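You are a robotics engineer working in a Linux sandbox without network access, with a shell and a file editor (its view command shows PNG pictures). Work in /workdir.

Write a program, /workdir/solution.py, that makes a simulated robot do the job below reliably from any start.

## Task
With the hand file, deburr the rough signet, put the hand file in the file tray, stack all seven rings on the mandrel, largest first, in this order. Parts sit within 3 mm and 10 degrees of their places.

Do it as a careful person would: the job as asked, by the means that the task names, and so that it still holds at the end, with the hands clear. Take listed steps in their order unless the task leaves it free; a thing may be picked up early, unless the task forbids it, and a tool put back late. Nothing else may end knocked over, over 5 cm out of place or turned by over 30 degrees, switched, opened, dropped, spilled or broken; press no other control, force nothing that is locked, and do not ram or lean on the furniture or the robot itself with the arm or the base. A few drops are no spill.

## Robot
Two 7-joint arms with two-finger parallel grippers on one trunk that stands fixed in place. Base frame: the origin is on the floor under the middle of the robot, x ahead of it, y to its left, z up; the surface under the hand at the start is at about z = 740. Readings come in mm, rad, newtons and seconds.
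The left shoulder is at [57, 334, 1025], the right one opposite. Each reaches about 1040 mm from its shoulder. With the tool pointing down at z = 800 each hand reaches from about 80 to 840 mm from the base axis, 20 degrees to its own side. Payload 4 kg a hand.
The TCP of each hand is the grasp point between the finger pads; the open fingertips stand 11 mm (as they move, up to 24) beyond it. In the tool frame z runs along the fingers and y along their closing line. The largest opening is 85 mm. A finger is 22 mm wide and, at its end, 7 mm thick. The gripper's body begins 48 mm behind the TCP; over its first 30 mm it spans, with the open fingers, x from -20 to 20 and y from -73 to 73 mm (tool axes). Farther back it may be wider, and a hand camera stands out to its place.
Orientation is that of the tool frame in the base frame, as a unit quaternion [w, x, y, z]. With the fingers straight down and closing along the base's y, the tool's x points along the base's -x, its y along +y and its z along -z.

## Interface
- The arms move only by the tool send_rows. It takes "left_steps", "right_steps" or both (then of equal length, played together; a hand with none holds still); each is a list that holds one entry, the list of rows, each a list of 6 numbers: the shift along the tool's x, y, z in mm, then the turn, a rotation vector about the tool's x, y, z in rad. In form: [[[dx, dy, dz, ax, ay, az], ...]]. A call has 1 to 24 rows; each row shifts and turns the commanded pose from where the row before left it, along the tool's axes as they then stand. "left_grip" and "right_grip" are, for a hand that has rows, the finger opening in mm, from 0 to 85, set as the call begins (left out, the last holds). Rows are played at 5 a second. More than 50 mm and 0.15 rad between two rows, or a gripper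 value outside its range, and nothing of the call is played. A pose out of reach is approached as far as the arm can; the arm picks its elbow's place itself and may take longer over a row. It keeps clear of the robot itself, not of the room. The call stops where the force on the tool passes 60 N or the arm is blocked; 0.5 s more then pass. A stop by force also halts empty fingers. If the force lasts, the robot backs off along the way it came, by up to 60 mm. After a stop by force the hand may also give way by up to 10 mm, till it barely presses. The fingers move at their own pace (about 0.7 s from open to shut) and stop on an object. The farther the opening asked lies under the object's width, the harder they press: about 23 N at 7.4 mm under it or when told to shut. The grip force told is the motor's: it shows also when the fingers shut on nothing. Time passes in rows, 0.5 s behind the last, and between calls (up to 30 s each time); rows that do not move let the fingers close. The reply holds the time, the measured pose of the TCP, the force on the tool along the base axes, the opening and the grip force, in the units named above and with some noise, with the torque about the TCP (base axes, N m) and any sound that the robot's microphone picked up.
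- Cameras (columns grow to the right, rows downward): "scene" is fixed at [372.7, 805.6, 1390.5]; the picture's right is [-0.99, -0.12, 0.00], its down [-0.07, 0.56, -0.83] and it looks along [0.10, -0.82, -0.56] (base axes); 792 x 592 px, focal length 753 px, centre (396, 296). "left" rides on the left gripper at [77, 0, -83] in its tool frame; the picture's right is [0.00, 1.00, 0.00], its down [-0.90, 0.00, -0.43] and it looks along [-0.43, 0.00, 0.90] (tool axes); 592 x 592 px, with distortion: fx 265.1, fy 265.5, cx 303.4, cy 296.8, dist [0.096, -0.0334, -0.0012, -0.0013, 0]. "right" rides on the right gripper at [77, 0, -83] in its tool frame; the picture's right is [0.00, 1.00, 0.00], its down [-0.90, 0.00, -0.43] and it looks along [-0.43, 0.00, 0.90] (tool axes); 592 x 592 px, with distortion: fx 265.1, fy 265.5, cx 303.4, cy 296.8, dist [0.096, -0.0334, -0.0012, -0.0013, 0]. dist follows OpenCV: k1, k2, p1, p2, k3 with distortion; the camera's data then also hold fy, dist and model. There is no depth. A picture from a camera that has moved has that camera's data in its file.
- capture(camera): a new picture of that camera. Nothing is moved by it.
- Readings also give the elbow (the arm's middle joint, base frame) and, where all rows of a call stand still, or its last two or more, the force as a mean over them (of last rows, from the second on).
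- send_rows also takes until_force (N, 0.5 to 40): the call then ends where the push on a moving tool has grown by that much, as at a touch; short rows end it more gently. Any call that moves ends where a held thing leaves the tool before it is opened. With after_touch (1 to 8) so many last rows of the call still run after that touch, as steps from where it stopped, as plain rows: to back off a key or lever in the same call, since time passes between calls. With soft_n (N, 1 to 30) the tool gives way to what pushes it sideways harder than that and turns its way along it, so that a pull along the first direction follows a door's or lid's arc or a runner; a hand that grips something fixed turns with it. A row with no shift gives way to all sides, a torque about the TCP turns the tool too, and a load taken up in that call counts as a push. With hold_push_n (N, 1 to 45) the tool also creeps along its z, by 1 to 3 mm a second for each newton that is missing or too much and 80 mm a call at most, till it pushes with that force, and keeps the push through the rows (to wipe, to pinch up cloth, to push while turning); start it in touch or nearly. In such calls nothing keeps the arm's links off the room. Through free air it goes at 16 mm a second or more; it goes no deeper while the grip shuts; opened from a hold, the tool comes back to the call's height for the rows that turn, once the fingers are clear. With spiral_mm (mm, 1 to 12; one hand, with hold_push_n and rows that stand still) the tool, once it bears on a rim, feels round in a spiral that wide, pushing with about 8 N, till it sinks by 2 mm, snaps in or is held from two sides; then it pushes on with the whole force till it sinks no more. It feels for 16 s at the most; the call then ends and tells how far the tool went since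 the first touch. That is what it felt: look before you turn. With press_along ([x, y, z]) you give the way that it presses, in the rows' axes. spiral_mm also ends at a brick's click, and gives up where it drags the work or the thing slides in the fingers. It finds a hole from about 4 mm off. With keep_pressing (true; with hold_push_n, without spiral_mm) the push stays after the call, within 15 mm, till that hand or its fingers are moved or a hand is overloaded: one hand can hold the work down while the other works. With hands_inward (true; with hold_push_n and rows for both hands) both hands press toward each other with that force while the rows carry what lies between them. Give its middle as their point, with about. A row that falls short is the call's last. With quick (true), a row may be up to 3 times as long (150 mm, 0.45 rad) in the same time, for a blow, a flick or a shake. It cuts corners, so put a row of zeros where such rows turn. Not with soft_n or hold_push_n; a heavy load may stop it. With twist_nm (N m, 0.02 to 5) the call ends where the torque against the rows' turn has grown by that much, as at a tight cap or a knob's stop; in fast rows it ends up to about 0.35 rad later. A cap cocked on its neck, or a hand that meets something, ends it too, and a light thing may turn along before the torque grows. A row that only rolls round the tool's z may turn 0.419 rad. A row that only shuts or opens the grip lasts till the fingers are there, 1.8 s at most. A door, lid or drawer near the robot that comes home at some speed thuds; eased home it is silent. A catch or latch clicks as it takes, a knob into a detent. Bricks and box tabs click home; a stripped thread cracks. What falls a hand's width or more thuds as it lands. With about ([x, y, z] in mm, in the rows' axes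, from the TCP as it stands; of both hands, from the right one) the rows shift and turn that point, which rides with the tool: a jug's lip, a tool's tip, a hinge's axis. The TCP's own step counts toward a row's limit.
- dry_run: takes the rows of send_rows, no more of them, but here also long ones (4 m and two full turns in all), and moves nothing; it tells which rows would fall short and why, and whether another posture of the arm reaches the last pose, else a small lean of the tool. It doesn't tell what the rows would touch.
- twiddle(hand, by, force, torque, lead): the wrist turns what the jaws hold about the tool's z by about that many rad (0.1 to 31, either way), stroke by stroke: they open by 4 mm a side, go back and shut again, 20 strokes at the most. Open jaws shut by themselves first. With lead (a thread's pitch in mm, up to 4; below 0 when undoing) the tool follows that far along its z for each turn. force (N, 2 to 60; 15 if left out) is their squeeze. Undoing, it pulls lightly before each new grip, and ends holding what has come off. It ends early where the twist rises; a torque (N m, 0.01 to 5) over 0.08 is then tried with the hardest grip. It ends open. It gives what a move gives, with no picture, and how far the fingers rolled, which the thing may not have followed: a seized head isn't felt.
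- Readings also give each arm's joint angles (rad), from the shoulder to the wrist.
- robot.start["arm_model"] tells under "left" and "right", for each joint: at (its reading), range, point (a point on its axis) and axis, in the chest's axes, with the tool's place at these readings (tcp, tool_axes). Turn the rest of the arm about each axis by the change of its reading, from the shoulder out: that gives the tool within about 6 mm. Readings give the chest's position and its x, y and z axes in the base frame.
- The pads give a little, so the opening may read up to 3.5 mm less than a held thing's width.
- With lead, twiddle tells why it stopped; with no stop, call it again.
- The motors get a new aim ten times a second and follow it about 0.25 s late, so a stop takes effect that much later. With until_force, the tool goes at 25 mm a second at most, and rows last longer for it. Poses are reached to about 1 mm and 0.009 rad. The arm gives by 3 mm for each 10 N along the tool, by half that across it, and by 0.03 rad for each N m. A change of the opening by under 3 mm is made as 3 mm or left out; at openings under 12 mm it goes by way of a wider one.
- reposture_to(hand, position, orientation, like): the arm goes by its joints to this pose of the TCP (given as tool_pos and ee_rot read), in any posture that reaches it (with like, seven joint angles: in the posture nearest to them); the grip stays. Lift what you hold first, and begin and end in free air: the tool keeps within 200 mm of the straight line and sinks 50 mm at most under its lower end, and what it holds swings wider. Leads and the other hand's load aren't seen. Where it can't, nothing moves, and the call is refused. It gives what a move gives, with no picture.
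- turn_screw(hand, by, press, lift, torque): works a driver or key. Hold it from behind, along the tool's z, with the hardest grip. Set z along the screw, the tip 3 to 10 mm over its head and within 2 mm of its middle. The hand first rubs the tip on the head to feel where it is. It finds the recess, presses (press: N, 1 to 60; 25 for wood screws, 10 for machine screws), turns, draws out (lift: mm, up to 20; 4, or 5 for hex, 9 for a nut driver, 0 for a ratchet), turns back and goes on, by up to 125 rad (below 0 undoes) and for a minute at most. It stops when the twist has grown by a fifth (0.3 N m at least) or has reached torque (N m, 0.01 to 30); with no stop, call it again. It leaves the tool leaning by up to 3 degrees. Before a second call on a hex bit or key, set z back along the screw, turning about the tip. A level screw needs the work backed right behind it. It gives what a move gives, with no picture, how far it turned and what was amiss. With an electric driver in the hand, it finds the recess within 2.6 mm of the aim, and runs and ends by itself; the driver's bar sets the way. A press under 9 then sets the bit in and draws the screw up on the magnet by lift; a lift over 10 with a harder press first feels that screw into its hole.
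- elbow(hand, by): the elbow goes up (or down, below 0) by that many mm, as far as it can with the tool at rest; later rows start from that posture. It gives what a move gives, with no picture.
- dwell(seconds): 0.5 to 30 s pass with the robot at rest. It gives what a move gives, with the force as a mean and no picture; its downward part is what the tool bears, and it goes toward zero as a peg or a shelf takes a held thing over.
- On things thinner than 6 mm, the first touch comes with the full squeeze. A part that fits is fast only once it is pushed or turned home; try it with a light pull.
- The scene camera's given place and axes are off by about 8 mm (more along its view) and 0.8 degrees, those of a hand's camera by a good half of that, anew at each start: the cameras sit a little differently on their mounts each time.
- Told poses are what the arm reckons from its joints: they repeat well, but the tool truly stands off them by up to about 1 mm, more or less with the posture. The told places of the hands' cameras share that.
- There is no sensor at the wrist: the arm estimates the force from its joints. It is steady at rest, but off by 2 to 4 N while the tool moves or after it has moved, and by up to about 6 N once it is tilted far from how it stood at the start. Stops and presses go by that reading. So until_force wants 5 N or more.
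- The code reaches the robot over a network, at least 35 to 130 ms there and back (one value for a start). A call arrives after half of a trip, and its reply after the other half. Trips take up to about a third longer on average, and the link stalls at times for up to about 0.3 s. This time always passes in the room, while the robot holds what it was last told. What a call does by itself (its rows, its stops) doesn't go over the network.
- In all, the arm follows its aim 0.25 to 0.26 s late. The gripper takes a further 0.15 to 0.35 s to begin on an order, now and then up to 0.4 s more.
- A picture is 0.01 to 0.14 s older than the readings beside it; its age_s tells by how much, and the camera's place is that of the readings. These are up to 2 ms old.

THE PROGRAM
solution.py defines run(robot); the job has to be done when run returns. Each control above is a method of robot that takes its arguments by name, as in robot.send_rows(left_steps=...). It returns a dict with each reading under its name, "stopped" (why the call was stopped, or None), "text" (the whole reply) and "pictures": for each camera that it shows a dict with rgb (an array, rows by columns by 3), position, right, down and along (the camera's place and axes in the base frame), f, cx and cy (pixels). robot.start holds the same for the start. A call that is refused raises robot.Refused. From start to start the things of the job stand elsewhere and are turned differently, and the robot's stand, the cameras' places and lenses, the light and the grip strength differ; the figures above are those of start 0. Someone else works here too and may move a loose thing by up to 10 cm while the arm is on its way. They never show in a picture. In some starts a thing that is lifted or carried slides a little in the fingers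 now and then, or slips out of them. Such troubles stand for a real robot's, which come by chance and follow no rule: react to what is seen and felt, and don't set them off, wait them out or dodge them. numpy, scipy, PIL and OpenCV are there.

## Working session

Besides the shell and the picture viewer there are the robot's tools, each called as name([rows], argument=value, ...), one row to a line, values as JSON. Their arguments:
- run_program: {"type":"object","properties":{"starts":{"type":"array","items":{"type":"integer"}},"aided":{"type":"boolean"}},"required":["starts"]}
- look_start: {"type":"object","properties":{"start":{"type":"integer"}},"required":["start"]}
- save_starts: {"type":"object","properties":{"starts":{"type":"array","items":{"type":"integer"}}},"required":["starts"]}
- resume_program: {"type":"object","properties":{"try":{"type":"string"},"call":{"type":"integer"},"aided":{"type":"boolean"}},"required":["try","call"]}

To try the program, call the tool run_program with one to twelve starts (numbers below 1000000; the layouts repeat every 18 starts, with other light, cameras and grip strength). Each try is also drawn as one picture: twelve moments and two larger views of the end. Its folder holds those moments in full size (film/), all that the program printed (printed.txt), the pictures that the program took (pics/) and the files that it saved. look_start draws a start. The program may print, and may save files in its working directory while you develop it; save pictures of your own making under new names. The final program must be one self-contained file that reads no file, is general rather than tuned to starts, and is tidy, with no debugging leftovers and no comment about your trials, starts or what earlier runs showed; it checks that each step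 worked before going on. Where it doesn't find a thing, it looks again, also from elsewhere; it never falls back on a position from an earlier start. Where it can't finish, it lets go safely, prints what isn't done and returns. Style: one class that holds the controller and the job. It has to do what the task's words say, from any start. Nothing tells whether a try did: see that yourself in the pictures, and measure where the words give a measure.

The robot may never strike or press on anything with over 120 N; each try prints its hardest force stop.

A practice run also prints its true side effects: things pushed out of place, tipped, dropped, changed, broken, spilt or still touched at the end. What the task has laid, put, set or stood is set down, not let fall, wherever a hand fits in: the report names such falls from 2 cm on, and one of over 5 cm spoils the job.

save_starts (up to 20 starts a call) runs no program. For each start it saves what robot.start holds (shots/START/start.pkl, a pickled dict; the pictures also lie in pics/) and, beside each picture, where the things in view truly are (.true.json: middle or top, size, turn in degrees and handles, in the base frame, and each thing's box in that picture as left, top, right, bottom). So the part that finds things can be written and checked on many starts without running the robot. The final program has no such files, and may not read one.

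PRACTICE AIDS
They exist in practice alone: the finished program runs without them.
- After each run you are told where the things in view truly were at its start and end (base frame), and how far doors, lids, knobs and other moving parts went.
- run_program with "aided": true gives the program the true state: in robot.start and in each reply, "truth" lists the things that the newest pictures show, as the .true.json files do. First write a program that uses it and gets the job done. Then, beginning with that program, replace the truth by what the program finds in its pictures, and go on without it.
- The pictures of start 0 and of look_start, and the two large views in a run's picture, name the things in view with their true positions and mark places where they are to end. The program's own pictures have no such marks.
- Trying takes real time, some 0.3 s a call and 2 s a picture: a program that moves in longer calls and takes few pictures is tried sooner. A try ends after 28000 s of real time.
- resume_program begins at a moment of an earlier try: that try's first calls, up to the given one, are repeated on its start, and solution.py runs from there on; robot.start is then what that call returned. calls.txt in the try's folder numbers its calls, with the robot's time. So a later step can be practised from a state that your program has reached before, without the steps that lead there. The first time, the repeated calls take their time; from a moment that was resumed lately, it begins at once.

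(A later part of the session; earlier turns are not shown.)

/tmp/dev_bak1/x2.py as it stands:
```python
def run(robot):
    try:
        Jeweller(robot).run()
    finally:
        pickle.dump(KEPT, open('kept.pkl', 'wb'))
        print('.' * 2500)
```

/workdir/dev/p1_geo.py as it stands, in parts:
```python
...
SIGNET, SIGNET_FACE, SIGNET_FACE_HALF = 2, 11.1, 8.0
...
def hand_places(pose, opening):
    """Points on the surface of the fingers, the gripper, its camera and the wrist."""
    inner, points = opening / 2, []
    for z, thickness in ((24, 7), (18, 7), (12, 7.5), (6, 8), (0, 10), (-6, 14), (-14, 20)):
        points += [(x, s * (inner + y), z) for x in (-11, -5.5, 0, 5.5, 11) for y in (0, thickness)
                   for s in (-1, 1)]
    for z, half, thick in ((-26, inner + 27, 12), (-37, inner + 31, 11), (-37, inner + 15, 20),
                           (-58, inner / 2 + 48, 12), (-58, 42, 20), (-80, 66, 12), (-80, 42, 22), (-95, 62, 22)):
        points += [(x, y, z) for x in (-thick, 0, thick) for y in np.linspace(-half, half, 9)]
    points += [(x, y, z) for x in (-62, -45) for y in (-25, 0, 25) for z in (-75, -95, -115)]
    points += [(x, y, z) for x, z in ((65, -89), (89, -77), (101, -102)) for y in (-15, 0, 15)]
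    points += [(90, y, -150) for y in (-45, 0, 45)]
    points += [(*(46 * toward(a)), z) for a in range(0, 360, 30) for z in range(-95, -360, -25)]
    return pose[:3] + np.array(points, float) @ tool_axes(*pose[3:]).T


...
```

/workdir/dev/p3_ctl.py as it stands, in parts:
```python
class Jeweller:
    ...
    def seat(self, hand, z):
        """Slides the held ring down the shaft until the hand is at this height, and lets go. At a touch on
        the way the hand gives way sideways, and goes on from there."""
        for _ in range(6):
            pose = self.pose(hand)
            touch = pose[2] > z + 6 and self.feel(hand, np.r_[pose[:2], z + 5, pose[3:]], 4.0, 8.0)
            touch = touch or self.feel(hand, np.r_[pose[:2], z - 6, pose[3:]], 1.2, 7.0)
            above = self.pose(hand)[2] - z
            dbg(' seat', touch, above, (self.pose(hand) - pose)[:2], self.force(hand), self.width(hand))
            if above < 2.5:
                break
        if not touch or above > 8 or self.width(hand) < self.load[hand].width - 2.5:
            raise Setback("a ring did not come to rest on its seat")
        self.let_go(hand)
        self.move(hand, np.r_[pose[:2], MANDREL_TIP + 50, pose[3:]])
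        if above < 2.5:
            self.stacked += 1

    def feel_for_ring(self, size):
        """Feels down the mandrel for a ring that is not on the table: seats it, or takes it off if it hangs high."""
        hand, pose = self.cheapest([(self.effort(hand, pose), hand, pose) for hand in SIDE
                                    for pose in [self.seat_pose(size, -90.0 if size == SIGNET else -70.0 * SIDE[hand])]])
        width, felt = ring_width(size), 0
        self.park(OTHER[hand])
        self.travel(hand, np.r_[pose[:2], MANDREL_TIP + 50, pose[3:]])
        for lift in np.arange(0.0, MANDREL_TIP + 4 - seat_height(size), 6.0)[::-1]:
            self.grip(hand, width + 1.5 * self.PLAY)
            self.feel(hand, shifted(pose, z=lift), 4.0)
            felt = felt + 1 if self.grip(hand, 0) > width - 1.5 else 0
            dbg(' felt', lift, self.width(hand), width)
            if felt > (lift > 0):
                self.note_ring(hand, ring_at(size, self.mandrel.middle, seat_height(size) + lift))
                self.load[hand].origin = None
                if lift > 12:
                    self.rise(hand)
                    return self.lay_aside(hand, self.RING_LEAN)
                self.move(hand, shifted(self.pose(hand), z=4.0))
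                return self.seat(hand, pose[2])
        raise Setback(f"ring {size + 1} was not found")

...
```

```bash
cd /workdir && cat dev/p2_vis.py
```

```text
# ---------------------------------------------------------------- pictures

def make_view(picture, offset=0.0):
    u, _, vt = np.linalg.svd(np.array([picture["right"], picture["down"], picture["along"]], float).T)
    rgb = np.ascontiguousarray(picture["rgb"])
    free = cv2.fillPoly(np.ones(rgb.shape[:2], np.uint8), [FINGERS_IN_PICTURE], 0)
    lens = np.array([[picture["f"], 0, picture["cx"]], [0, picture["fy"], picture["cy"]], [0, 0, 1]], float)
    place = np.array(picture["position"], float) + offset
    return SimpleNamespace(rgb=rgb, free=free, lens=lens, dist=np.array(picture["dist"], float),
                           told_place=place, told_axes=u @ vt, place=place, axes=u @ vt, wood=np.zeros(3))


def remount(view, mount):
    """Corrects a view by its camera's mounting error: a shift, and a turn as the shift it makes 200 mm away."""
    view.place = view.told_place + view.told_axes @ mount[:3]
    view.axes = view.told_axes @ Rotation.from_rotvec(mount[3:] / 200.0).as_matrix()


def project(view, points):
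    q = (points - view.place) @ view.axes
    depth = np.maximum(q[..., 2], 1e-3)
    x, y = q[..., 0] / depth, q[..., 1] / depth
    k1, k2, p1, p2 = view.dist[:4]
    r2 = x * x + y * y
    gain = np.where(r2 < 3, 1 + k1 * r2 + k2 * r2 * r2, 10.0)
    u = x * gain + 2 * p1 * x * y + p2 * (r2 + 2 * x * x)
    v = y * gain + p1 * (r2 + 2 * y * y) + 2 * p2 * x * y
    return np.stack([view.lens[0, 0] * u + view.lens[0, 2], view.lens[1, 1] * v + view.lens[1, 2]], axis=-1)


def on_plane(view, pixels, z):
    flat = cv2.undistortPointsIter(pixels.reshape(-1, 1, 2), view.lens, view.dist, None, None, (3, 20, 1e-6))
    rays = at_height(flat.reshape(-1, 2), 1.0) @ view.axes.T
    return view.place + rays * ((z - view.place[2]) / rays[:, 2:])


def grid(middle, half, step):
    """Table coordinates of a map whose rows run along x and whose columns run along y."""
    half = np.broadcast_to(half, 2)
    xs, ys = (middle[i] - half[i] + step * np.arange(int(2 * half[i] / step) + 1) for i in (0, 1))
    return np.stack(np.meshgrid(xs, ys, indexing="ij"), axis=-1)


def tones(view, points):
    """Log colours at a 2-D array of points, against the table's wood; NaN where the view is of no use."""
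    pixels = project(view, points).astype(np.float32)
    u, v = pixels[..., 0], pixels[..., 1]
    colour = np.log(cv2.remap(view.rgb, u, v, cv2.INTER_CUBIC) + np.float32(6)) - view.wood
    offset = points - view.place
    steep = np.hypot(offset[..., 0], offset[..., 1]) < -1.2 * offset[..., 2]
    colour[~steep | (cv2.remap(view.free, u, v, cv2.INTER_NEAREST) == 0)] = np.nan
    return colour.astype(np.float32)


def mosaic(views, points):
    """The median over the views of the tones at these points."""
    stack = np.sort([tones(view, points) for view in views], axis=0)
    count = np.isfinite(stack).sum(axis=0, keepdims=True)
    low, high = (np.take_along_axis(stack, np.maximum(i, 0), axis=0)[0] for i in ((count - 1) // 2, count // 2))
    return (low + high) / 2


def lightness(colour):
    return colour.mean(axis=-1)


def redness(colour):
    return colour[..., 0] - colour[..., 1]


def greyness(colour):
    return colour[..., 2] - colour[..., 0]


def blurred(image, sigma):
    return cv2.GaussianBlur(image, (0, 0), sigma)


def blobs(mask, points, least_width):
    """The rectangles round a map's patches, each as a solid with its long side first."""
    kernel = cv2.getStructuringElement(cv2.MORPH_ELLIPSE, (least_width, least_width))
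    count, labels = cv2.connectedComponents(cv2.morphologyEx(mask.astype(np.uint8), cv2.MORPH_OPEN, kernel))
    found = []
    for patch in range(1, count):
        middle, size, yaw = cv2.minAreaRect(points[labels == patch].astype(np.float32))
        found.append(solid(middle, TABLE, np.sort(size)[::-1] / 2, yaw + 90 * (size[1] > size[0])))
    return found


# ---------------------------------------------------------------- calibration on the table's grain

def grain_map(view, points):
    colour = tones(view, at_height(points, TABLE))
    seen = np.isfinite(colour[..., 0])
    colour[~seen] = np.median(colour[seen], axis=0)
    grain = blurred(lightness(colour), 1.0) - blurred(lightness(colour), 6.0)
    wood = seen & (greyness(colour) < -0.17) & (np.abs(redness(colour) - 0.18) < 0.2) & (np.abs(grain) < 0.15)
    return grain, cv2.erode(wood.astype(np.uint8), np.ones((31, 31), np.uint8), borderValue=0)


def grain_matches(first, second, search, half=12):
    """Map positions of the same bits of grain in two grain maps."""
    reach = half + search
    common = np.pad((first[1] & second[1])[reach:-reach - 1, reach:-reach - 1], (reach, reach + 1))
    corners = cv2.goodFeaturesToTrack(first[0], 30, 0.05, 14, mask=common, blockSize=15)
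    matches = []
    for col, row in [] if corners is None else corners[:, 0].astype(int):
        fit = cv2.matchTemplate(second[0][row - reach:row + reach + 1, col - reach:col + reach + 1],
                                first[0][row - half:row + half + 1, col - half:col + half + 1],
                                cv2.TM_CCOEFF_NORMED)
        i, j = np.unravel_index(fit.argmax(), fit.shape)
        if fit[i, j] < 0.75 or min(i, j) == 0 or max(i, j) == 2 * search:
            continue
        q = fit[i - 1:i + 2, j - 1:j + 2]
        slope = np.array([q[2, 1] - q[0, 1], q[1, 2] - q[1, 0]]) / 2
        mixed = (q[2, 2] + q[0, 0] - q[0, 2] - q[2, 0]) / 4
        curve = np.array([[q[2, 1] + q[0, 1] - 2 * q[1, 1], mixed], [mixed, q[1, 2] + q[1, 0] - 2 * q[1, 1]]])
        if np.linalg.eigvalsh(curve)[1] < -0.01:
            peak = np.array([row + i, col + j]) - search - np.linalg.solve(curve, slope)
            matches.append([(row, col), peak])
    return np.array(matches, float)


def calibrate(views):
    """The mounting error that makes one camera's views agree on the table, and how many matches bear it out."""
    points, mount, pairs = grid(AREA_MIDDLE, AREA_HALF, 1.0), np.zeros(6), []

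    def misfit(trial):
        for view in views:
            remount(view, trial)
        return np.concatenate([(on_plane(a, in_a, TABLE) - on_plane(b, in_b, TABLE))[:, :2].ravel()
                               for a, b, in_a, in_b in pairs])

    for search in (24, 8, 3):
        maps, pairs = [grain_map(view, points) for view in views], []
        for i, j in itertools.combinations(range(len(views)), 2):
            matches = grain_matches(maps[i], maps[j], search)
            if len(matches):
                spots = at_height(matches + points[0, 0], TABLE)
                pairs.append((views[i], views[j], project(views[i], spots[:, 0]), project(views[j], spots[:, 1])))
        if not pairs:
            return mount, 0
        for scale in (3.0, 1.0, 0.4):
            mount = least_squares(misfit, mount, loss="cauchy", f_scale=scale).x
        agreeing = int((np.abs(misfit(mount)) < 1.0).sum()) // 2
    return mount, agreeing


# ---------------------------------------------------------------- finding the things

def outline_map(image, step, outline, contrast):
    """For each place of a map, the mean contrast of an outline laid there. `contrast` gets a function
    that gives the map's values at some distance outside the outline."""
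    points, normals = outline
    margin = int(np.abs(points).max() / step) + 12
    padded = cv2.copyMakeBorder(image, *[margin] * 4, cv2.BORDER_REPLICATE)
    centre = margin + (np.array(image.shape) - 1) / 2

    def values(point):
        return cv2.getRectSubPix(padded, image.shape[::-1], tuple((centre + point / step)[::-1]))

    return sum(contrast(lambda out: values(p + out * n)) for p, n in zip(points, normals)) / len(points)


def fit_edges(views, thing, outline, inside, reach=5.0):
    """Moves a solid onto its silhouettes in the views; `inside` maps tones to a value that is higher on the
    thing than round it. Returns the share of its outline that was met."""
    met = 0.0
    for span in (reach, 2.0):
        points, normals = (turned(part, thing.yaw) for part in outline)
        steps, rows, gaps, looked = np.arange(-span, span + 0.1, 0.25), [], [], 0
        for view in views:
            faces_camera = ((view.place[:2] - thing.middle - points) * normals).sum(axis=1) > 0
            lines = thing.middle + points[:, None] + steps[:, None] * normals[:, None]
            profile = inside(tones(view, at_height(lines, np.where(faces_camera, thing.floor, thing.top)[:, None])))
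            fall = profile[:, :-4] - profile[:, 4:]
            for point, normal, line in zip(points, normals, fall):
                if np.isfinite(line).all():
                    looked += 1
                    weight = np.maximum(line - 0.6 * line.max(), 0.0) * (np.abs(steps[2:-2] - steps[2 + line.argmax()]) < 1.3)
                    if line.max() > 0.06 and 0 < line.argmax() < len(line) - 1:
                        rows.append([*normal, (point[0] * normal[1] - point[1] * normal[0]) / 50.0, 1.0])
                        gaps.append(weight @ steps[2:-2] / weight.sum())
        if len(rows) < 12:
            return 0.0
        rows, gaps = np.array(rows), np.array(gaps)
        fit = least_squares(lambda x: np.r_[rows @ x - gaps, x * [0.1, 0.1, 0.2, 2.0]], np.zeros(4), loss="cauchy",
                            f_scale=span / 6)
        thing.middle = thing.middle + fit.x[:2]
        thing.yaw += np.degrees(fit.x[2] / 50.0)
        met = (np.abs(fit.fun[:-4]) < 0.8).sum() / looked
    return met


def darkness(colour):
    return -np.exp(lightness(colour))


def dimness(colour):
    """How much darker than at their outer end these lines of tones are, up to a limit."""
    return np.minimum(lightness(colour[:, -1:]) - lightness(colour), 0.3)


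def peaks(score, points, least, apart, most):
    """The cells of a map's highest separate peaks, the highest first."""
    found = []
    while score.max() > least and len(found) < most:
        found.append(np.unravel_index(score.argmax(), score.shape))
        score = np.where(np.linalg.norm(points - points[found[-1]], axis=-1) < apart, -np.inf, score)
    return found


def find_mandrel(views, colour, points):
    """The mandrel, by its round black base."""
    dark = (lightness(colour) < -0.6) & (greyness(colour) > 0.28)
    wood = (greyness(colour) < 0.25) & ~dark
    outline = circle_outline(BASE_RADIUS)
    score = outline_map(dark.astype(np.float32) - wood, 1.0, outline, lambda at: (at(-5) - at(6)) / 2)
    bases = [solid(points[cell], BASE_TOP, radius=BASE_RADIUS) for cell in peaks(score, points, 0.5, 30, 3)]
    shares = [fit_edges(views, base, outline, darkness) for base in bases]
    return bases[np.argmax(shares)] if max(shares, default=0.0) > 0.4 else None


def find_block(views, mandrel):
    """The bench block near the mandrel, by the edges of its top."""
    points = grid(mandrel.middle, 190.0, 1.0)
    light = blurred(np.nan_to_num(lightness(mosaic(views, at_height(points, BLOCK_TOP)))), 0.7)
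    score = outline_map(light, 1.0, box_outline(BLOCK_HALF),
                        lambda at: np.clip(at(-1.5) - at(1.5), -0.1, 0.1) - np.minimum(np.abs(at(-3) - at(-6)), 0.1))
    return solid(points.reshape(-1, 2)[score.argmax()], BLOCK_TOP, BLOCK_HALF) if score.max() > 0.02 else None


def find_tray(views, colour, points):
    """The file tray, by its dark red wood."""
    mask = (redness(colour) > -0.06) & (lightness(colour) < -0.35)
    image, outline, yaws = blurred(mask.astype(np.float32), 2.5)[::3, ::3], box_outline(TRAY_HALF), range(0, 180, 3)
    scores = np.array([outline_map(image, 3.0, [turned(part[::2], yaw) for part in outline], lambda at: at(-10) - at(6))
                       for yaw in yaws])
    turn, row, col = np.unravel_index(scores.argmax(), scores.shape)
    tray = solid(points[3 * row, 3 * col], TRAY_TOP, TRAY_HALF, yaws[turn])
    return tray if scores.max() > 0.5 and fit_edges(views, tray, outline, dimness, reach=8.0) > 0.3 else None


def file_tone(colour):
    return np.maximum(redness(colour), greyness(colour)) * np.clip((lightness(colour) + 2.0) / 0.8, 0.0, 1.0)


def fit_file(views, file):
    """The file that lies near this one, by the outline of its orange handle and grey blade, and how well it fits."""
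    outline, slope = file_outline(), np.tan(np.radians(file.pitch))
    heights, bulges = file.centre[2] + slope * outline[0][:, 0], np.where(outline[0][:, 0] < 0, 2.7, 1.0)
    axis = solid(file.middle, heights + bulges, yaw=file.yaw, floor=heights - bulges)
    share = fit_edges(views, axis, outline, file_tone, 7.0)

    def colours(points):
        return mosaic(views, at_height(axis.middle + turned(points, axis.yaw), file.centre[2] + slope * points[..., 0]))

    slides, score, errors = np.arange(-15.0, 15.1, 0.25), 0.0, []
    for place, rise in FILE_STEPS:
        before, after = file_tone(colours((place + slides + np.array([[-1.2], [1.2]]))[..., None] * [1.0, 0.0]))
        score = score + np.nan_to_num(np.tanh(rise * (after - before) / 0.3))
    slide = slides[score.argmax()]
    for end, _ in FILE_STEPS[::2]:
        line = np.exp(colours(grid([end + slide, 0.0], [6.0, 3.0], 0.5))).mean(axis=1)
        after, change = line[-6:].mean(axis=0), line[:6].mean(axis=0) - line[-6:].mean(axis=0)
        errors.append(12.5 * (((line - after) @ change).mean() / (change @ change + 1e-6) - 0.5))
    if np.abs(errors).max() < 3:
        slide += np.mean(errors)
    return lying_file(axis.middle + slide * toward(axis.yaw), file.floor, axis.yaw, file.pitch), share


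def find_file(views, colour, points, floor_at):
    """The hand file, by its handle. It lies level, or else, which takes several views to tell, propped up."""
    orange = (redness(colour) > 0.22) & (greyness(colour) < -0.3) & (lightness(colour) > -1.5)
    guesses = [lying_file(blob.middle - HANDLE_MIDDLE * toward(yaw), float(floor_at(blob.middle)), yaw)
               for blob in blobs(orange, points, 7) if (np.abs(blob.half - HANDLE_HALF) < [14, 7]).all()
               for yaw in (blob.yaw, blob.yaw + 180)]
    fits = [fit_file(views, guess) for guess in guesses]
    if len(views) > 1 and all(share < 0.5 for _, share in fits):
        for guess, lift, pitch in itertools.product(guesses, (2.0, 6.0, 10.0, 14.0, 18.0), np.arange(-9.0, 10.0, 3.0)):
            floor = TABLE + lift - HANDLE_MIDDLE * toward(pitch)[1]
            if floor - FILE_HALF[0] * abs(toward(pitch)[1]) > TABLE - (9.0 if pitch < 0 else 2.0):
                file, share = fit_file(views, lying_file(guess.middle, floor, guess.yaw, pitch))
                fits.append((file, share - 0.05))
    file, share = max(fits, key=lambda fit: fit[1], default=(None, 0.0))
    return file if share > 0.3 else None


def find_card(colour, points, mandrel):
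    """The foot of the instruction card behind the mandrel, as the line x = offset + slope * y."""
    pale = (greyness(colour) > 0.25) & (lightness(colour) > -0.3) & (redness(colour) > -0.35)
    pale = cv2.morphologyEx(pale.astype(np.uint8), cv2.MORPH_OPEN, np.ones((17, 31), np.uint8)) > 0
    pale &= (points[..., 0] > mandrel.middle[0] + 50) & (np.abs(points[..., 1] - mandrel.middle[1]) < 250)
    columns = np.flatnonzero(pale.any(axis=0))
    if len(columns) < 100:
        return np.array([mandrel.middle[0] + 100.0, 0.0])
    x, y = points[pale.argmax(axis=0)[columns], columns].T
    return least_squares(lambda q: q[0] + q[1] * y - x, [np.percentile(x, 30), 0.0], loss="cauchy", f_scale=4.0).x


def find_others(colour, points, known, card):
    """Tins, cases and the like: no part of the job, but in its way."""
    foreign = (greyness(colour) > 0.3) | (greyness(colour) < -0.2)
    for thing in known:
        foreign &= footprint_distance(thing, points) > 5
    score = outline_map(foreign.astype(np.float32), 1.0, circle_outline(20.0, 24), lambda at: at(0) - at(22))
    score[points[..., 0] > card[0] + card[1] * points[..., 1] - 25] = 0.0
    return [solid(points[cell], TABLE + 30, radius=34.0) for cell in peaks(score, points, 0.6, 40, 6)]


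def ring_at(size, middle, floor, yaw=0.0, score=1.0, tilt=0.0):
    """A ring that lies flat or, with a tilt, is tipped up toward its yaw."""
    radius = RIM_RADII[size] + RING_HALF_WALL
    ring = solid(middle, floor + toward(tilt) @ [RING_HEIGHT, 2 * radius], yaw=yaw, radius=radius, floor=float(floor))
    ring.size, ring.score, ring.tilt = size, score, tilt
    return ring


def rim_image(views, points, step):
    """The mean over the views of the fine detail in blue, in which the silver rims are bright lines."""
    total, count = 0.0, 0.0
    for view in views:
        blue = tones(view, points)[..., 2]
        seen = np.isfinite(blue)
        blue[~seen] = 0.0
        level = blurred(blue, 5.0 / step) / np.maximum(blurred(seen.astype(np.float32), 5.0 / step), 1e-3)
        total, count = total + seen * np.clip(blue - level, -0.6, 0.6), count + seen
    return (total / np.maximum(count, 1.0)).astype(np.float32)


def ridge(at):
    return np.tanh((at(0.0) - np.maximum(at(-1.6), at(1.6))) / 0.15)


def fit_rims(views, middle, floor, sizes, reach):
    """For each of these sizes, the ring that best explains the views near a place, with its score."""
    step = 0.25
    points = grid(middle, reach + 17.0, step)
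    image = rim_image(views, at_height(points, floor + RING_HEIGHT), step)

    def score(outline, places, yaw):
        line, normals = (turned(part, yaw) for part in outline)
        cells = (places[..., None, :] + line - points[0, 0]) / step
        return ridge(lambda out: map_coordinates(image, np.moveaxis(cells + out * normals / step, -1, 0), order=1,
                                                 mode="nearest")).mean(axis=-1)

    rings, places = [], grid(middle, reach, 0.7).reshape(-1, 2)
    for size in sizes:
        outline, turns = rim_outline(size), size == SIGNET
        yaws = np.arange(0.0, 360.0, 12.0) if turns else [0.0]
        coarse = np.array([score(outline, places, yaw) for yaw in yaws])
        i, j = np.unravel_index(coarse.argmax(), coarse.shape)
        first = np.r_[places[j], yaws[i] / 10]
        fit = minimize(lambda x: -score(outline, x[:2], 10 * x[2] * turns), first, method="Nelder-Mead",
                       options=dict(initial_simplex=np.vstack([first, first + 0.4 * np.eye(3)]), xatol=0.01))
        rings.append(ring_at(size, fit.x[:2], floor, wrapped(10 * fit.x[2]) * turns, -fit.fun))
    return rings


def ring_candidates(views, points, floors, step):
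    """Places of a map where a thin bright circle shows, the clearest first."""
    image = rim_image(views, at_height(points, floors + RING_HEIGHT), step)
    score = np.max([outline_map(image, step, circle_outline(radius, 24), ridge) for radius in RIM_RADII], axis=0)
    return [(points[cell], floors[cell]) for cell in peaks(score, points, 0.15, 14, 12)]


def oddness(colour, ground):
    """From 0 to 1, how unlike the ground these tones are; a shadow on it does not count."""
    change = colour - ground
    hue = np.hypot(greyness(change) + redness(change), redness(change))
    return np.clip(np.maximum(hue / 0.2, lightness(change) / 0.4), 0.0, 1.0)


def novelty(view, earlier, points, ground):
    """From 0 to 1, how clearly a view shows a thing at these points that an earlier one from there did not."""
    colour = tones(view, points)
    return np.minimum(oddness(colour, ground), oddness(colour, tones(earlier, points)))


def mean_of_seen(values):
    return np.nansum(values, axis=0) / np.maximum(np.isfinite(values).sum(axis=0), 2)


def ring_silhouette(ray, radius, axis):
    """The outline of a ring that is seen along a ray, as points about its centre and their normals."""
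    normals = circle_outline(1.0, 20)[1] @ np.linalg.svd(ray[None])[2][1:]
    along = (normals @ axis)[:, None]
    radial = normals - along * axis
    radial /= np.linalg.norm(radial, axis=1, keepdims=True) + 1e-6
    return radius * radial + np.tanh(8 * along) * axis * RING_HEIGHT / 2, normals


def fit_tipped_ring(pairs, size, middle, floor, ground):
    """The ring, on edge or leaning, that best explains what is new in the views near a place."""
    best = ring_at(size, middle, floor, score=0.0)
    pairs = [pair for pair in pairs if np.isfinite(tones(pair[0], np.append(middle, floor)[None, None])).all()]
    for reach, tilts, turns in ((7.0, (30.0, 90.0), range(0, 360, 30)), (2.0, None, range(-20, 21, 5))):
        places = grid(best.middle, reach, reach / 4).reshape(-1, 2)
        for tilt, yaw in itertools.product(tilts or [best.tilt], best.yaw + np.array(turns)):
            centres, contrasts = at_height(places, floor + toward(tilt) @ [RING_HEIGHT / 2, best.radius]), []
            for view, earlier in pairs:
                line, normals = ring_silhouette(centres.mean(axis=0) - view.place, best.radius, tool_axes(yaw, tilt)[:, 2])
                inside, outside = (novelty(view, earlier, centres[:, None] + line + out * normals, ground)
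                                   for out in (-1.3, 1.7))
                contrasts.append((inside - outside).mean(axis=1))
            scores = mean_of_seen(contrasts)
            if scores.max() > best.score:
                best = ring_at(size, places[scores.argmax()], floor, yaw, scores.max(), tilt)
    return best


def find_tipped_ring(pairs, size, known, floor_at):
    """A ring that does not lie flat, as something small that is new on the table and none of the known things."""
    points = grid(AREA_MIDDLE, AREA_HALF, 2.0)
    places = at_height(points, floor_at(points) + 9.0)
    ground = median_filter(np.nan_to_num(mosaic([view for view, _ in pairs], places)), (25, 25, 1))
    fresh = mean_of_seen([novelty(*pair, places, ground) for pair in pairs])
    for thing in known:
        fresh[footprint_distance(thing, points) < 3] = 0.0
    rings = [fit_tipped_ring(pairs, size, points[cell], float(floor_at(points[cell])), ground[cell])
             for cell in peaks(blurred(fresh, 2.5), points, 0.2, 20, 4)]
    dbg('tipped', *[f'{r.score:.2f}@{r.middle[0]:.0f},{r.middle[1]:.0f},t{r.tilt:.0f},y{r.yaw:.0f}' for r in rings])
    return max((ring for ring in rings if ring.score > 0.32), key=lambda ring: ring.score, default=None)


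def fit_held_ring(view, size, middle, top, yaw):
    """The middle of a ring between the fingers, by the outer edge of its bright rim, and how clearly it shows."""
    step, reach = 0.2, 5.0
    points = grid(middle, reach + 17.0, step)
    image = blurred(np.nan_to_num(tones(view, at_height(points, top))[..., 2]), 1.0)
    line, normals = (turned(part, yaw) for part in rim_outline(size))
    places = grid(middle, reach, step).reshape(-1, 2)
    cells = (places[:, None] + line - points[0, 0]) / step
    inner, rim, outer = (map_coordinates(image, np.moveaxis(cells + out * normals / step, -1, 0), order=1)
                         for out in (-1.4, 0.0, 1.4))
    score = (np.tanh((rim - outer) / 0.5) + 0.5 * np.tanh((rim - inner) / 0.5)).mean(axis=1) / 1.5
    return places[score.argmax()], score.max()


def burr_mark(view, signet):
    """How much the burr darkens the signet's bright rim at its back, against the rim on either side."""
    angles = np.arange(-26.0, 27.0, 2.0)
    radii = RIM_RADII[SIGNET] + np.arange(-2.0, 2.1, 0.25)
    points = signet.middle + toward(signet.yaw + 180 + angles).T[:, None] * radii[:, None]
    rim = np.sort(tones(view, at_height(points, signet.top))[..., 2], axis=1)[:, -5:].mean(axis=1)
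    middle = np.convolve(rim[np.abs(angles) < 11], np.ones(3) / 3, "valid")
    return (np.median(rim[angles < -11]) + np.median(rim[angles > 11])) / 2 - middle.min()
```

```bash
cd /workdir && cat dev/x2.py dev/x4.py dev/mk.sh dev/dbg.py; grep -v '^\.\.\.' runs/034_start4/printed.txt | grep -v '^true' | tail -70
```

```text
class Counted:
    def __init__(self, robot):
        self.robot, self.calls, self.start, self.Refused = robot, 0, robot.start, robot.Refused
    def __getattr__(self, name):
        def call(**k):
            self.calls += 1
            return getattr(self.robot, name)(**k)
        return call

class Dev(Jeweller):
    def step(self):
        state = {k: v for k, v in vars(self).items() if k not in ('robot', 'reading', 'first_views', 'stow_file')}
        if self.first_views and 'first' not in STATES: STATES['first'] = self.first_views
        STATES[self.robot.calls] = (None, copy.deepcopy(state))
        dbg('-- call', self.robot.calls, 't', self.reading['t'])
        super().step()

STATES = {}
RESUME = None
def run(robot):
    j = Dev(Counted(robot))
    if RESUME:
        S = pickle.load(open(f'/workdir/runs/{RESUME[0]}/states.pkl', 'rb'))
        vars(j).update(S[RESUME[1]][1]); j.robot.calls = RESUME[1]; j.first_views = S.get('first')
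        if 'left_tool_pos' not in j.reading: j.reading = j.robot.dwell(seconds=0.5)
    try:
        j.run()
    finally:
        pickle.dump(KEPT, open('kept.pkl', 'wb')); pickle.dump(STATES, open('states.pkl', 'wb'))
        print('.' * 2500)

class Messer(Dev):
    messed = -1
    def look(self, hand):
        r = self.robot.capture(camera=hand)
        view = make_view(r["pictures"][hand], self.offset[hand]); remount(view, self.mount[hand]); view.wood = self.wood[hand]
        view.truth = r.get("truth")
        return view
    def map_table(self, views):
        Jeweller.map_table(self, views)
        if self.messed >= 0:
            keep('survey', views=views, state={k: v for k, v in vars(self).items() if k not in ('robot', 'reading', 'first_views', 'stow_file')})
            T = {tuple(t['centre']): t for v in views for t in v.truth or [] if 'centre' in t and t['name'] in ('filigree ring', 'plain band', 'rough signet')}
            for t in T.values():
                if t['tilt'] not in (0, 180) or 746 < t['centre'][2] < 766: dbg('   true', t['size'], t['centre'], t['tilt'], t['yaw'])
    def stack_ring(self):
        k = self.stacked
        if k <= self.messed or k not in self.rings or self.rings[k].tilt: return Jeweller.stack_ring(self)
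        self.messed = k; rng = self.rng; ring = self.rings[k]; M = self.mandrel.middle; R = ring.radius
        mode = MODES[(k + self.shift) % len(MODES)]
        lean = 55.0 if mode.startswith('edge') else 33.0
        G = sorted(self.ring_grasps(ring, [(lean, 3.5)]), key=lambda g: g[0])
        if not G: return dbg('cannot mess', k)
        _, hand, pose = G[0]; self.pick_ring(ring, hand, pose); load = self.load[hand]
        centre = load.point + UP @ tool_axes(*pose[3:]) * 5.25
        for _ in range(3000):
            p = M + rng.normal(0, 90, 2); h = self.own_heading(hand, rng.uniform(0, 360))
            c = min(footprint_distance(t, p) for t in self.obstacles() + [self.tray])
            if mode == 'edge': ok, z, l = c > 25, TABLE + R + 3, -33
            if mode == 'edge2': ok, z, l = R < c < R + 5, TABLE + R + 4, -33
            if mode == 'lean': ok, z, l = -2 < c < R - 5, TABLE + 24, 33
            if mode == 'behind': p = M + (35 + R + 0.5) * toward(rng.uniform(-40, 40)); ok, z, l = True, TABLE + 18, 33
            if mode == 'base': p = M + (18 + R) * toward(rng.uniform(0, 360)); ok, z, l = True, TABLE + 22, 33
            if mode == 'tip': p = M; ok, z, l = True, MANDREL_TIP + 9, 3
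            there = pose_with(centre, np.append(p, z), h, l)
            if ok and np.isfinite(self.effort(hand, there)) and self.clearance(hand_places(there, 2 * R + 6)) > 3: break
        else: dbg('no place'); there = shifted(pose, z=3)
        dbg('MESS', k, mode, p, p - M)
        self.travel(hand, shifted(there, z=25)); self.feel(hand, there, 5.0); self.grip(hand, load.width + 6); self.load[hand] = None
        self.mapped = False

MODES = ['edge', 'lean', 'edge2', 'behind', 'edge2', 'tip', 'base']
def run(robot):
    j = Messer(Counted(robot)); seed = int(robot.start['left_tool_pos'][0] * 10); j.rng = np.random.default_rng(seed); j.shift = seed % 7
    j.strokes, j.burr_shows = 99, False
    j.stow_file = lambda: setattr(j, 'stowed', True)
    j.PATIENCE = 12
    try:
        j.run()
    finally:
        pickle.dump(KEPT, open('kept.pkl', 'wb')); pickle.dump({'first': j.first_views}, open('states.pkl', 'wb')); print('.' * 2500)
cd /workdir/dev; cat p1_geo.py p2_vis.py dbg.py p3_ctl.py $1 > ../solution.py; python -m pyflakes ../solution.py 2>/dev/null; python -m py_compile ../solution.py

import pickle, copy
np.set_printoptions(precision=1, suppress=True, linewidth=200)
KEPT = []
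def dbg(*a):
    print(*[round(float(x), 2) if isinstance(x, (float, np.floating)) else np.array(x) if isinstance(x, list) else x for x in a])
def keep(tag, **k):
    KEPT.append(SimpleNamespace(tag=tag, **copy.deepcopy(k)))

-- call 0 t 0.0
cal left [ 0.4  0.7  6.1  0.2 -0.7 -0.8] 603 [586.3 -41.1] [5.  4.8 4.4]
cal right [ 1.3 -2.4 -5.1 -0.7  1.1 -0.3] 810 [583.6 -39.9] [5.1 4.9 4.5]
rings 0:0.98@611,195 1:0.99@566,35 2:0.97@457,31 3:0.96@652,17 4:0.98@616,-127 5:0.98@684,94 6:0.98@623,83
map [-101.    1.] [735.5  -0.1] [375.6  33.3  94. ] [ 484.  -176.9   -6.9] [[469. 267.]
 [570. 268.]]
-- call 47 t 57.4
-- call 47 t 57.4
 seen [1.  0.6 0.2 0.1 0.  0.  0. ] [0.6 1.1] 0.0 [-0.3  0.8 -0.4  1.8 -0.6  0.4  1.6]
 grip 27.4 0.7 32.2 [ 0.4 -1.  -0.3  0.1 -0.1]
MESS 0 behind [633.4 -34.1] [48.4  6.4]
-- call 59 t 93.7
rings 0:0.96@634,-34 1:0.99@566,35 2:0.97@458,31 3:0.96@653,17 4:0.96@616,-127 5:0.98@684,94 6:0.99@623,82
map [-101.    1.] [735.6  -0.1] [375.6  33.3  93.9] [ 483.9 -176.9   -6.9] [[472. 267.]
 [569. 268.]]
-- call 106 t 151.5
-- call 106 t 151.5
move 0 right [640.4 -35.3 765.8 -10.    0. ] to [483.9 -39.5] 110.0
 seen [1.  0.2 0.2 0.  0.  0.  0. ] [ 0.5 -0.1] 0.0 [ 0.7  1.1  0.5  1.  -0.5  1.2 -0.4]
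Setback: the fingers met something on their way down.
-- call 111 t 162.0
rings 0:0.97@634,-34 1:0.99@566,35 2:0.98@458,31 3:0.96@653,17 4:0.97@616,-127 5:0.99@684,94 6:0.99@623,83
map [-101.    1.] [735.6  -0.1] [375.5  33.4  94. ] [ 484.1 -176.9   -6.9] [[472. 267.]
 [568. 268.]]
-- call 158 t 220.2
-- call 158 t 220.2
move 0 right [640.3 -35.3 765.8 -10.    0. ] to [483.9 -39.5] 110.0
 seen [1.  0.2 0.2 0.1 0.1 0.  0.1] [ 0.6 -0.2] 0.0 [ 0.7  1.1  0.7  1.  -0.7  1.3 -0.3]
Setback: the fingers met something on their way down.
-- call 163 t 231.0
rings 0:0.97@634,-34 1:0.99@566,35 2:0.98@458,31 3:0.95@653,17 4:0.96@616,-127 5:0.98@684,94 6:0.98@623,83
map [-101.    1.] [735.8  -0.1] [375.6  33.3  94. ] [ 484.  -176.8   -7. ] [[472. 267.]
 [569. 268.]]
-- call 210 t 289.9
-- call 210 t 289.9
move 0 right [640.5 -35.3 765.8 -10.    0. ] to [483.9 -39.5] 50.0
 seen [ 0.9  0.1  0.2 -0.  -0.   0.1  0. ] [ 0.4 -0.5] 0.0 [ 0.7  1.1  0.7  1.  -0.7  1.3 -0.3]
Setback: the fingers met something on their way down.
Not done: 0 of 7 rings are stacked.
```

```bash
cd /workdir && sed -n 105,116p runs/034_start4/calls.txt | cut -c1-600; ls runs/034_start4 runs/034_start4/film; grep -v '^\.\.\.' runs/034_start11/printed.txt | grep -v 'true' | grep -n -B3 'met something' | head -40
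```

```text
105 151.5 s send_rows
106 151.5 s capture
107 158.3 s send_rows
108 159.7 s send_rows
109 159.7 s capture
110 160.8 s send_rows
111 162.0 s send_rows
112 163.7 s send_rows
113 167.9 s send_rows
114 170.4 s send_rows
115 170.5 s capture
116 172.2 s send_rows
runs/034_start4:
calls.txt
film
film.png
kept.pkl
pics
printed.txt
solution.py
states.pkl

runs/034_start4/film:
00_0s.png
01_17s.png
02_33s.png
03_50s.png
04_82s.png
05_101s.png
06_130s.png
07_158s.png
08_190s.png
09_227s.png
10_265s.png
11_311s.png
141--- call 704 t 1044.8
142-move 5 right [ 688.3 -133.1  765.8   20.     0. ] to [ 533.4 -138.5] 80.0
143- seen [0.8 0.5] [ 0.6 -0.4] 0.0 [ 0.2  1.1 -0.3  0.9  0.3  1.2 -0.1]
144:Setback: the fingers met something on their way down.
--
150--- call 757 t 1114.8
151-move 5 right [ 688.5 -133.2  765.8   20.     0. ] to [ 533.4 -138.5] 80.0
152- seen [0.8 0.5] [ 0.5 -0.6] 0.0 [ 0.2  1.1 -0.4  0.9  0.3  1.2 -0.1]
153:Setback: the fingers met something on their way down.
```

```bash
cd /workdir && grep -v '^\.\.\.' runs/034_start0/printed.txt | grep -v 'true' | grep -E 'seat|felt|Setback|MESS|stack|inhand' | cut -c1-170 | head -90
```

```text
MESS 0 base [560.9  40.4] [-24.3 -19.8]
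stack 0 right [572.6   4.8 767.9  80.   33. ] 75.0
 inhand 27.2 0.62 [ 0.2 -1.4] base 0.52 [-0.2  0.6] [ 0.1  0.8 -0.5  1.5 -0.2  0.6  1. ]
 seat True -0.6 [-0.3  0.1] [-0.5 -0.5  5.1] 26.8
MESS 1 edge [ 455.1 -175.6] [-130.1 -235.8]
stack 1 right [456.  208.  767.9  90.   33. ] 75.0
 inhand 25.2 0.48 [-1.9 -0.7] base 0.56 [-0.1 -0.4] [ 0.1  0.8 -0.6  1.5 -0.1  0.6  0.9]
 seat True 2.8 [0.4 0.1] [-0.2  1.1  4.8] 25.2
 seat True 2.8 [ 0.2 -0.1] [0.1 0.8 3.5] 25.2
 seat True 2.8 [0. 0.] [0.  0.7 3.8] 25.2
 seat True 2.7 [-0.2 -0.1] [-0.1  0.7  3.5] 25.2
 seat True 2.8 [0.1 0.2] [0.4 0.9 3.2] 25.2
 seat True 2.8 [ 0.1 -0.1] [-0.3  1.4  3.3] 25.2
 felt 90.0 0.0 25.24
 felt 84.0 8.8 25.24
 felt 78.0 14.0 25.24
 felt 72.0 14.5 25.24
 felt 66.0 14.5 25.24
 felt 60.0 15.5 25.24
 felt 54.0 15.5 25.24
 felt 48.0 17.2 25.24
 felt 42.0 17.2 25.24
 felt 36.0 18.5 25.24
 felt 30.0 18.8 25.24
 felt 24.0 18.8 25.24
 felt 18.0 20.5 25.24
 felt 12.0 20.5 25.24
 felt 6.0 22.8 25.24
 felt 0.0 25.5 25.24
 seat False -3.82 [-0.1  0.2] [ 0.9 -5.   5. ] 25.5
Setback: a ring did not come to rest on its seat.
 felt 90.0 0.0 25.24
 felt 84.0 8.8 25.24
 felt 78.0 14.0 25.24
 felt 72.0 14.5 25.24
 felt 66.0 14.5 25.24
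 felt 60.0 15.5 25.24
 felt 54.0 15.5 25.24
 felt 48.0 17.2 25.24
 felt 42.0 17.2 25.24
 felt 36.0 18.5 25.24
 felt 30.0 18.8 25.24
 felt 24.0 18.8 25.24
 felt 18.0 20.5 25.24
 felt 12.0 20.5 25.24
 felt 6.0 23.5 25.24
 felt 0.0 25.5 25.24
 seat True -0.22 [-0.2  0. ] [ 1.1 -4.3  0.5] 25.5
Setback: the left hand was stopped: stopped in row 5 (left hand): the held thing left the tool; the commanded pose is now the measured one.
stack 2 right [448.5 239.5 767.9 122.9  33. ] -0.0
 inhand 24.5 0.7 [ 2.  -0.2] base 0.62 [-0.4 -0.4] [ 1.3  0.8  0.8  1.5 -0.3  0.6 -0.5]
 seat True 1.2 [ 1.  -0.9] [1.5 1.7 2.1] 24.5
MESS 3 edge2 [600.2  13.5] [ 15.  -46.7]
stack 3 right [456.4 210.3 767.9  90.   33. ] 75.0
 inhand 22.5 0.47 [ 0.  -1.6] base 0.54 [0.  0.7] [-0.1  1.  -1.1  1.5  0.7  0.7  0.3]
 seat True 0.7 [-0.6 -0.9] [-1.5 -1.6  3.5] 22.5
MESS 4 behind [624.8  83.8] [39.6 23.6]
stack 4 left [ 629.9   89.3  767.9 -130.    33. ] -75.0
 inhand 20.8 0.53 [0.9 1.2] base 0.65 [-0.2  0.1] [-0.3  0.9 -1.   1.6  0.3  0.6  0.8]
 seat True 0.6 [0.8 0.5] [ 5.2 -4.2  1.4] 20.8
MESS 5 edge2 [596.5  14.1] [ 11.3 -46.1]
Setback: the right hand was stopped: stopped in row 7 (right hand): the held thing left the tool; the commanded pose is now the measured one.
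stack 5 right [456.4 273.1 767.9  80.   33. ] 75.0
Setback: the right hand was stopped: stopped in row 6 (right hand): the held thing left the tool; the commanded pose is now the measured one.
stack 5 left [490.3 198.7 767.9 -90.   33. ] -60.0
 inhand 19.5 0.43 [0.8 0.9] base 0.65 [-0.1  0.3] [-0.2  0.7 -0.8  1.7  0.3  0.4  0.5]
 seat True 0.4 [ 1.  -0.1] [ 0.8 -2.   0.6] 19.5
MESS 6 tip [585.2  60.2] [0. 0.]
 felt 18.0 0.0 18.04
 felt 12.0 10.8 18.04
 felt 6.0 17.5 18.04
 felt 0.0 18.0 18.04
 seat True -0.32 [-0.4 -0.1] [ 2.3 -3.8  0.3] 18.0
```

```bash
cd /workdir && cp dev/p3_ctl.py dev/p3_ctl.py.bak3 && cp dev/p1_geo.py dev/p1_geo.py.bak3 && python - <<'EOF'
import re
p='dev/p1_geo.py'; s=open(p).read()
s=s.replace("""    points += [(x, y, z) for x in (-62, -45) for y in (-25, 0, 25) for z in (-75, -95, -115)]
""","""    points += [(x, y, z) for x in (-62, -48, -34) for y in np.linspace(-25, 25, 5) for z in (-75, -95, -115)]
""")
s=s.replace("""for a in range(0, 360, 30) for z in range(-95, -360, -25)]""","""for a in range(0, 360, 20) for z in range(-95, -360, -25)]""")
open(p,'w').write(s)
p='dev/p3_ctl.py'; s=open(p).read()
s=s.replace("""        for _ in range(6):
            pose = self.pose(hand)""","""        for _ in range(5):
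            pose = self.pose(hand)""")
s=s.replace("np.r_[pose[:2], z - 6, pose[3:]], 1.2, 7.0)","np.r_[pose[:2], z - 9, pose[3:]], 1.2, 7.0)")
s=s.replace('''        """Feels down the mandrel for a ring that is not on the table: seats it, or takes it off if it hangs high."""''',
'''        """Feels down the mandrel for a ring that is not on the table, and seats it. One that hangs high is taken
        off, and so is the signet, whose turn cannot be felt."""''')
s=s.replace("                if lift > 12:\n","                if lift > 12 or size == SIGNET:\n")
open(p,'w').write(s)
EOF
grep -n "62" dev/p1_geo.py; cat dev/plan_test.py; time python dev/plan_test.py 2>&1 | tail -30
```

```text
38:FIRST_SEAT, SEAT_PITCH, MANDREL_TIP = 762.0, 14.0, 865.5
117:                           (-58, inner / 2 + 48, 12), (-58, 42, 20), (-80, 66, 12), (-80, 42, 22), (-95, 62, 22)):
119:    points += [(x, y, z) for x in (-62, -48, -34) for y in np.linspace(-25, 25, 5) for z in (-75, -95, -115)]
import json,glob,sys,time
src=''.join(open('/workdir/dev/'+f).read() for f in ('p1_geo.py','p2_vis.py','dbg.py','p3_ctl.py')); exec(src)
def world(n,rng=None):
    T={}
    for f in glob.glob(f'/workdir/shots/{n}/pics/*.true.json'):
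        for t in json.load(open(f))['things']:
            if 'centre' in t: T[(t['name'],tuple(t['centre']))]=t
    T=list(T.values()); get=lambda s:[t for t in T if t['name']==s]
    j=Jeweller(SimpleNamespace(start={})); 
    M=np.array(get('brooch case')[0]['centre'][:2])+[115,-305]
    j.mandrel=solid(M,BASE_TOP,radius=35); j.block=solid(M-[101,0],BLOCK_TOP,BLOCK_HALF)
    t=get('file tray')[0]; j.tray=solid(t['centre'][:2],TRAY_TOP,TRAY_HALF,t['yaw'])
    t=get('hand file')[0]; j.file=lying_file(t['centre'][:2],TABLE,t['yaw'])
    R=sorted([t for t in T if t['name'] in('filigree ring','plain band','rough signet')],key=lambda t:-sum(t['size'][:2]))
    j.rings={k:ring_at(k,t['centre'][:2],TABLE,t['yaw']*(k==2)) for k,t in enumerate(R)}
    j.card=np.array([max(M[0]+110,max(r.middle[0] for r in j.rings.values())+35,j.file.middle[0]+abs(101*toward(j.file.yaw)[0])+15),0]); j.others=[solid(M+[-15,305],770,radius=34),solid(M+[-115,305],770,radius=34)]
    return j
def mock(j,log):
    def pick_ring(ring,hand,pose):
        p=in_tool(pose,np.append(ring.middle,ring.floor)); j.load[hand]=SimpleNamespace(size=ring.size,point=p,outline=p[None],turn=ring.yaw-pose[3],lean=pose[4]); del j.rings[ring.size]
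        log.append(f'{hand[0].upper()}{ring.size}({pose[3]:.0f}/{pose[4]:.0f})'); return ring
    def set_down(hand,pose): j.load[hand]=None; log.append(f'>{pose[3]:.0f}'+('B' if pose[2]>777 else 'T'))
    def thread(hand,h): j.load[hand]=None; log.append(f'>M{h:.0f}'); j.stacked+=1
    def pick_file(hand,pose,hold): j.load[hand]=hold; j.file=None; j.laid=False; log.append(f'{hand[0].upper()}F({pose[3]:.0f}/{pose[4]:.0f},{hold.along:.0f},{hold.back})')
    def file_signet(s): j.strokes=99; j.burr_shows=False; j.load['left']=None; j.rings[2]=s; log.append(f'lane{s.yaw:.0f},{s.middle[0]-j.block.middle[0]:.0f}')
    j.pick_ring,j.set_down,j.thread,j.pick_file,j.file_signet=pick_ring,set_down,thread,pick_file,file_signet
    j.park=j.travel=j.carry=lambda *a,**k:None
    def look(): j.file=lying_file(j.tray.middle,TRAY_FLOOR,j.tray.yaw); log.append('tray')
    j.look_into_tray=look
    for _ in range(30):
        if not j.undone(): return
        j.mapped=True; j.step()
    raise Setback('loop')
if __name__=='__main__':
    dbg=lambda *a:None
    for n in map(int,sys.argv[1:] or range(18)):
        j=world(n); log=[]; t=time.time()
        try: mock(j,log)
        except Setback as e: log.append('FAIL '+str(e))
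        print(n,j.mandrel.middle,f'{time.time()-t:.0f}s',*log)
0 [585.  60.] 3s R2(29/12) >90B RF(42/0,-42,180) L2(-90/55) lane90,-9 >90T tray L0(-70/33) >M-75 L1(0/33) >M-75 L2(90/33) >M-90 L3(-70/33) >M-75 L4(-70/33) >M-75 L5(-60/33) >M-75 L6(-60/33) >M-75 tray
1 [585. -40.] 4s L2(-51/0) >-180B RF(-63/12,-42,0) L2(-90/55) lane90,0 >90T tray L0(-80/33) >M-75 R1(90/33) >M75 R2(-90/33) >M90 L3(-70/33) >M-75 R4(90/33) >M75 L5(-70/33) >M-75 R6(60/33) >M75 tray
2 [585. -90.] 4s R2(168/0) >108B RF(16/20,-42,180) >16T RF(16/0,-42,180) L2(-72/55) lane108,9 >90T tray R0(80/33) >M75 L1(-70/33) >M-75 R2(-72/33) >M90 L3(-80/33) >M-75 R4(90/33) >M75 R5(80/33) >M75 L6(-70/33) >M-75 tray
3 [685. -40.] 4s R2(3/22) >99B RF(59/25,-42,0) L2(-81/55) lane99,0 >107T tray L0(-50/33) >M-60 L1(-50/33) >M-60 R2(-81/33) >M90 R3(90/33) >M60 R4(80/33) >M60 R5(70/33) >M60 R6(90/33) >M60 tray
4 [585. -40.] 3s R2(52/12) >90B RF(-7/12,-42,0) L2(-90/55) lane90,0 >94T tray L0(-60/33) >M-75 L1(-80/33) >M-75 R2(-90/33) >M90 L3(-70/33) >M-75 R4(70/33) >M75 L5(-60/33) >M-75 L6(-70/33) >M-75 tray
5 [585. -90.] 4s L2(-4/22) >9B RF(93/0,-42,180) L2(-81/55) lane99,0 >90T tray L0(-90/33) >M-75 R1(60/33) >M75 R2(-81/33) >M90 L3(-70/33) >M-75 L4(-70/33) >M-75 L5(-70/33) >M-75 L6(-70/33) >M-75 tray
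6 [585. -40.] 3s L2(2/12) >-180B RF(-64/12,-42,0) L2(-90/55) lane90,0 >56T tray R0(70/33) >M75 R1(100/33) >M75 R2(-90/33) >M90 L3(-30/33) >M-75 L4(-60/33) >M-75 L5(-70/33) >M-75 R6(70/33) >M75 tray
7 [585.  10.] 4s R2(66/0) >90B RF(1/0,-42,180) L2(-90/55) lane90,0 >90T tray R0(90/33) >M75 R1(80/33) >M75 R2(-90/33) >M90 L3(-60/33) >M-75 R4(10/33) >M75 R5(100/33) >M75 L6(-60/33) >M-75 tray
8 [ 635. -140.] 4s R2(14/33) >90B RF(41/0,-42,180) L2(-90/55) lane90,0 >90T tray L0(-30/33) >M-60 L1(-70/33) >M-60 R2(-90/33) >M90 L3(-60/33) >M-60 R4(50/33) >M60 R5(100/33) >M60 R6(70/33) >M60 tray
9 [685.  60.] 4s L2(-40/22) >-90B RF(-31/0,-42,180) L2(-90/55) lane90,0 >90T tray L0(-70/33) >M-60 L1(-50/33) >M-60 L2(-180/12) >0B L2(-90/33) >M-90 L3(-40/33) >M-60 L4(-40/33) >M-60 L5(-70/33) >M-60 L6(-50/33) >M-60 tray
10 [635. -40.] 4s R2(120/12) >0B RF(-3/12,-42,0) L2(-90/55) lane90,0 >90T tray R0(50/33) >M75 R1(80/33) >M75 R2(-90/33) >M90 R3(90/33) >M75 R4(90/33) >M75 L5(-60/33) >M-75 L6(-70/33) >M-75 tray
11 [ 635. -140.] 4s R2(-73/0) >90B RF(-64/12,-42,0) L2(-90/55) lane90,0 >90T tray R0(80/33) >M60 R1(80/33) >M60 R2(-90/33) >M90 R3(70/33) >M60 R4(30/33) >M60 L5(-50/33) >M-60 R6(60/33) >M60 tray
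12 [585. -40.] 4s L2(-126/12) >18B RF(-16/12,-42,0) L2(-72/55) lane108,0 >109T tray L0(-10/33) >M-75 L1(-70/33) >M-75 R2(-72/33) >M90 R3(80/33) >M75 L4(-90/33) >M-75 R5(90/33) >M75 L6(-70/33) >M-75 tray
13 [635. -90.] 4s L2(-14/33) >-99B RF(2/0,-42,180) L2(-99/55) lane81,0 >90T tray R0(60/33) >M60 R1(90/33) >M60 R2(-99/33) >M90 R3(70/33) >M60 R4(50/33) >M60 L5(-70/33) >M-60 R6(80/33) >M60 tray
14 [585. -90.] 4s R2(45/12) >99B RF(-50/12,-42,0) L2(-81/55) lane99,0 >90T tray R0(90/33) >M75 L1(-90/33) >M-75 R2(-81/33) >M90 R3(110/33) >M75 L4(-60/33) >M-75 L5(-70/33) >M-75 R6(60/33) >M75 tray
15 [635. 110.] 4s L2(-69/22) >27B RF(43/25,-42,0) L2(-63/55) lane117,18 >90T tray R0(70/33) >M60 L1(-50/33) >M-60 L2(-63/12) >90B L2(-90/33) >M-90 L3(-50/33) >M-60 L4(-80/33) >M-60 R5(90/33) >M60 L6(-30/33) >M-60 tray
16 [585. -40.] 6s L0(-80/22) >-80T L2(-113/12) >9B RF(87/25,-42,0) L2(-81/55) lane99,0 >103T tray R0(80/33) >M75 R1(70/33) >M75 R2(-81/33) >M90 L3(-70/33) >M-75 R4(90/33) >M75 R5(60/33) >M75 R6(70/33) >M75 tray
17 [635. -90.] 5s L2(-154/12) >0B RF(86/20,3,180) >86T RF(86/0,-42,180) L2(-90/55) lane90,0 >90T tray L0(-60/33) >M-60 R1(100/33) >M60 R2(-90/33) >M90 R3(80/33) >M60 R4(60/33) >M60 L5(-70/33) >M-60 R6(50/33) >M60 tray
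real	1m10.834s
user	1m9.449s
sys	0m0.784s
```

```bash
cd /workdir && sh dev/mk.sh x2.py
```

```text
(no output)
```

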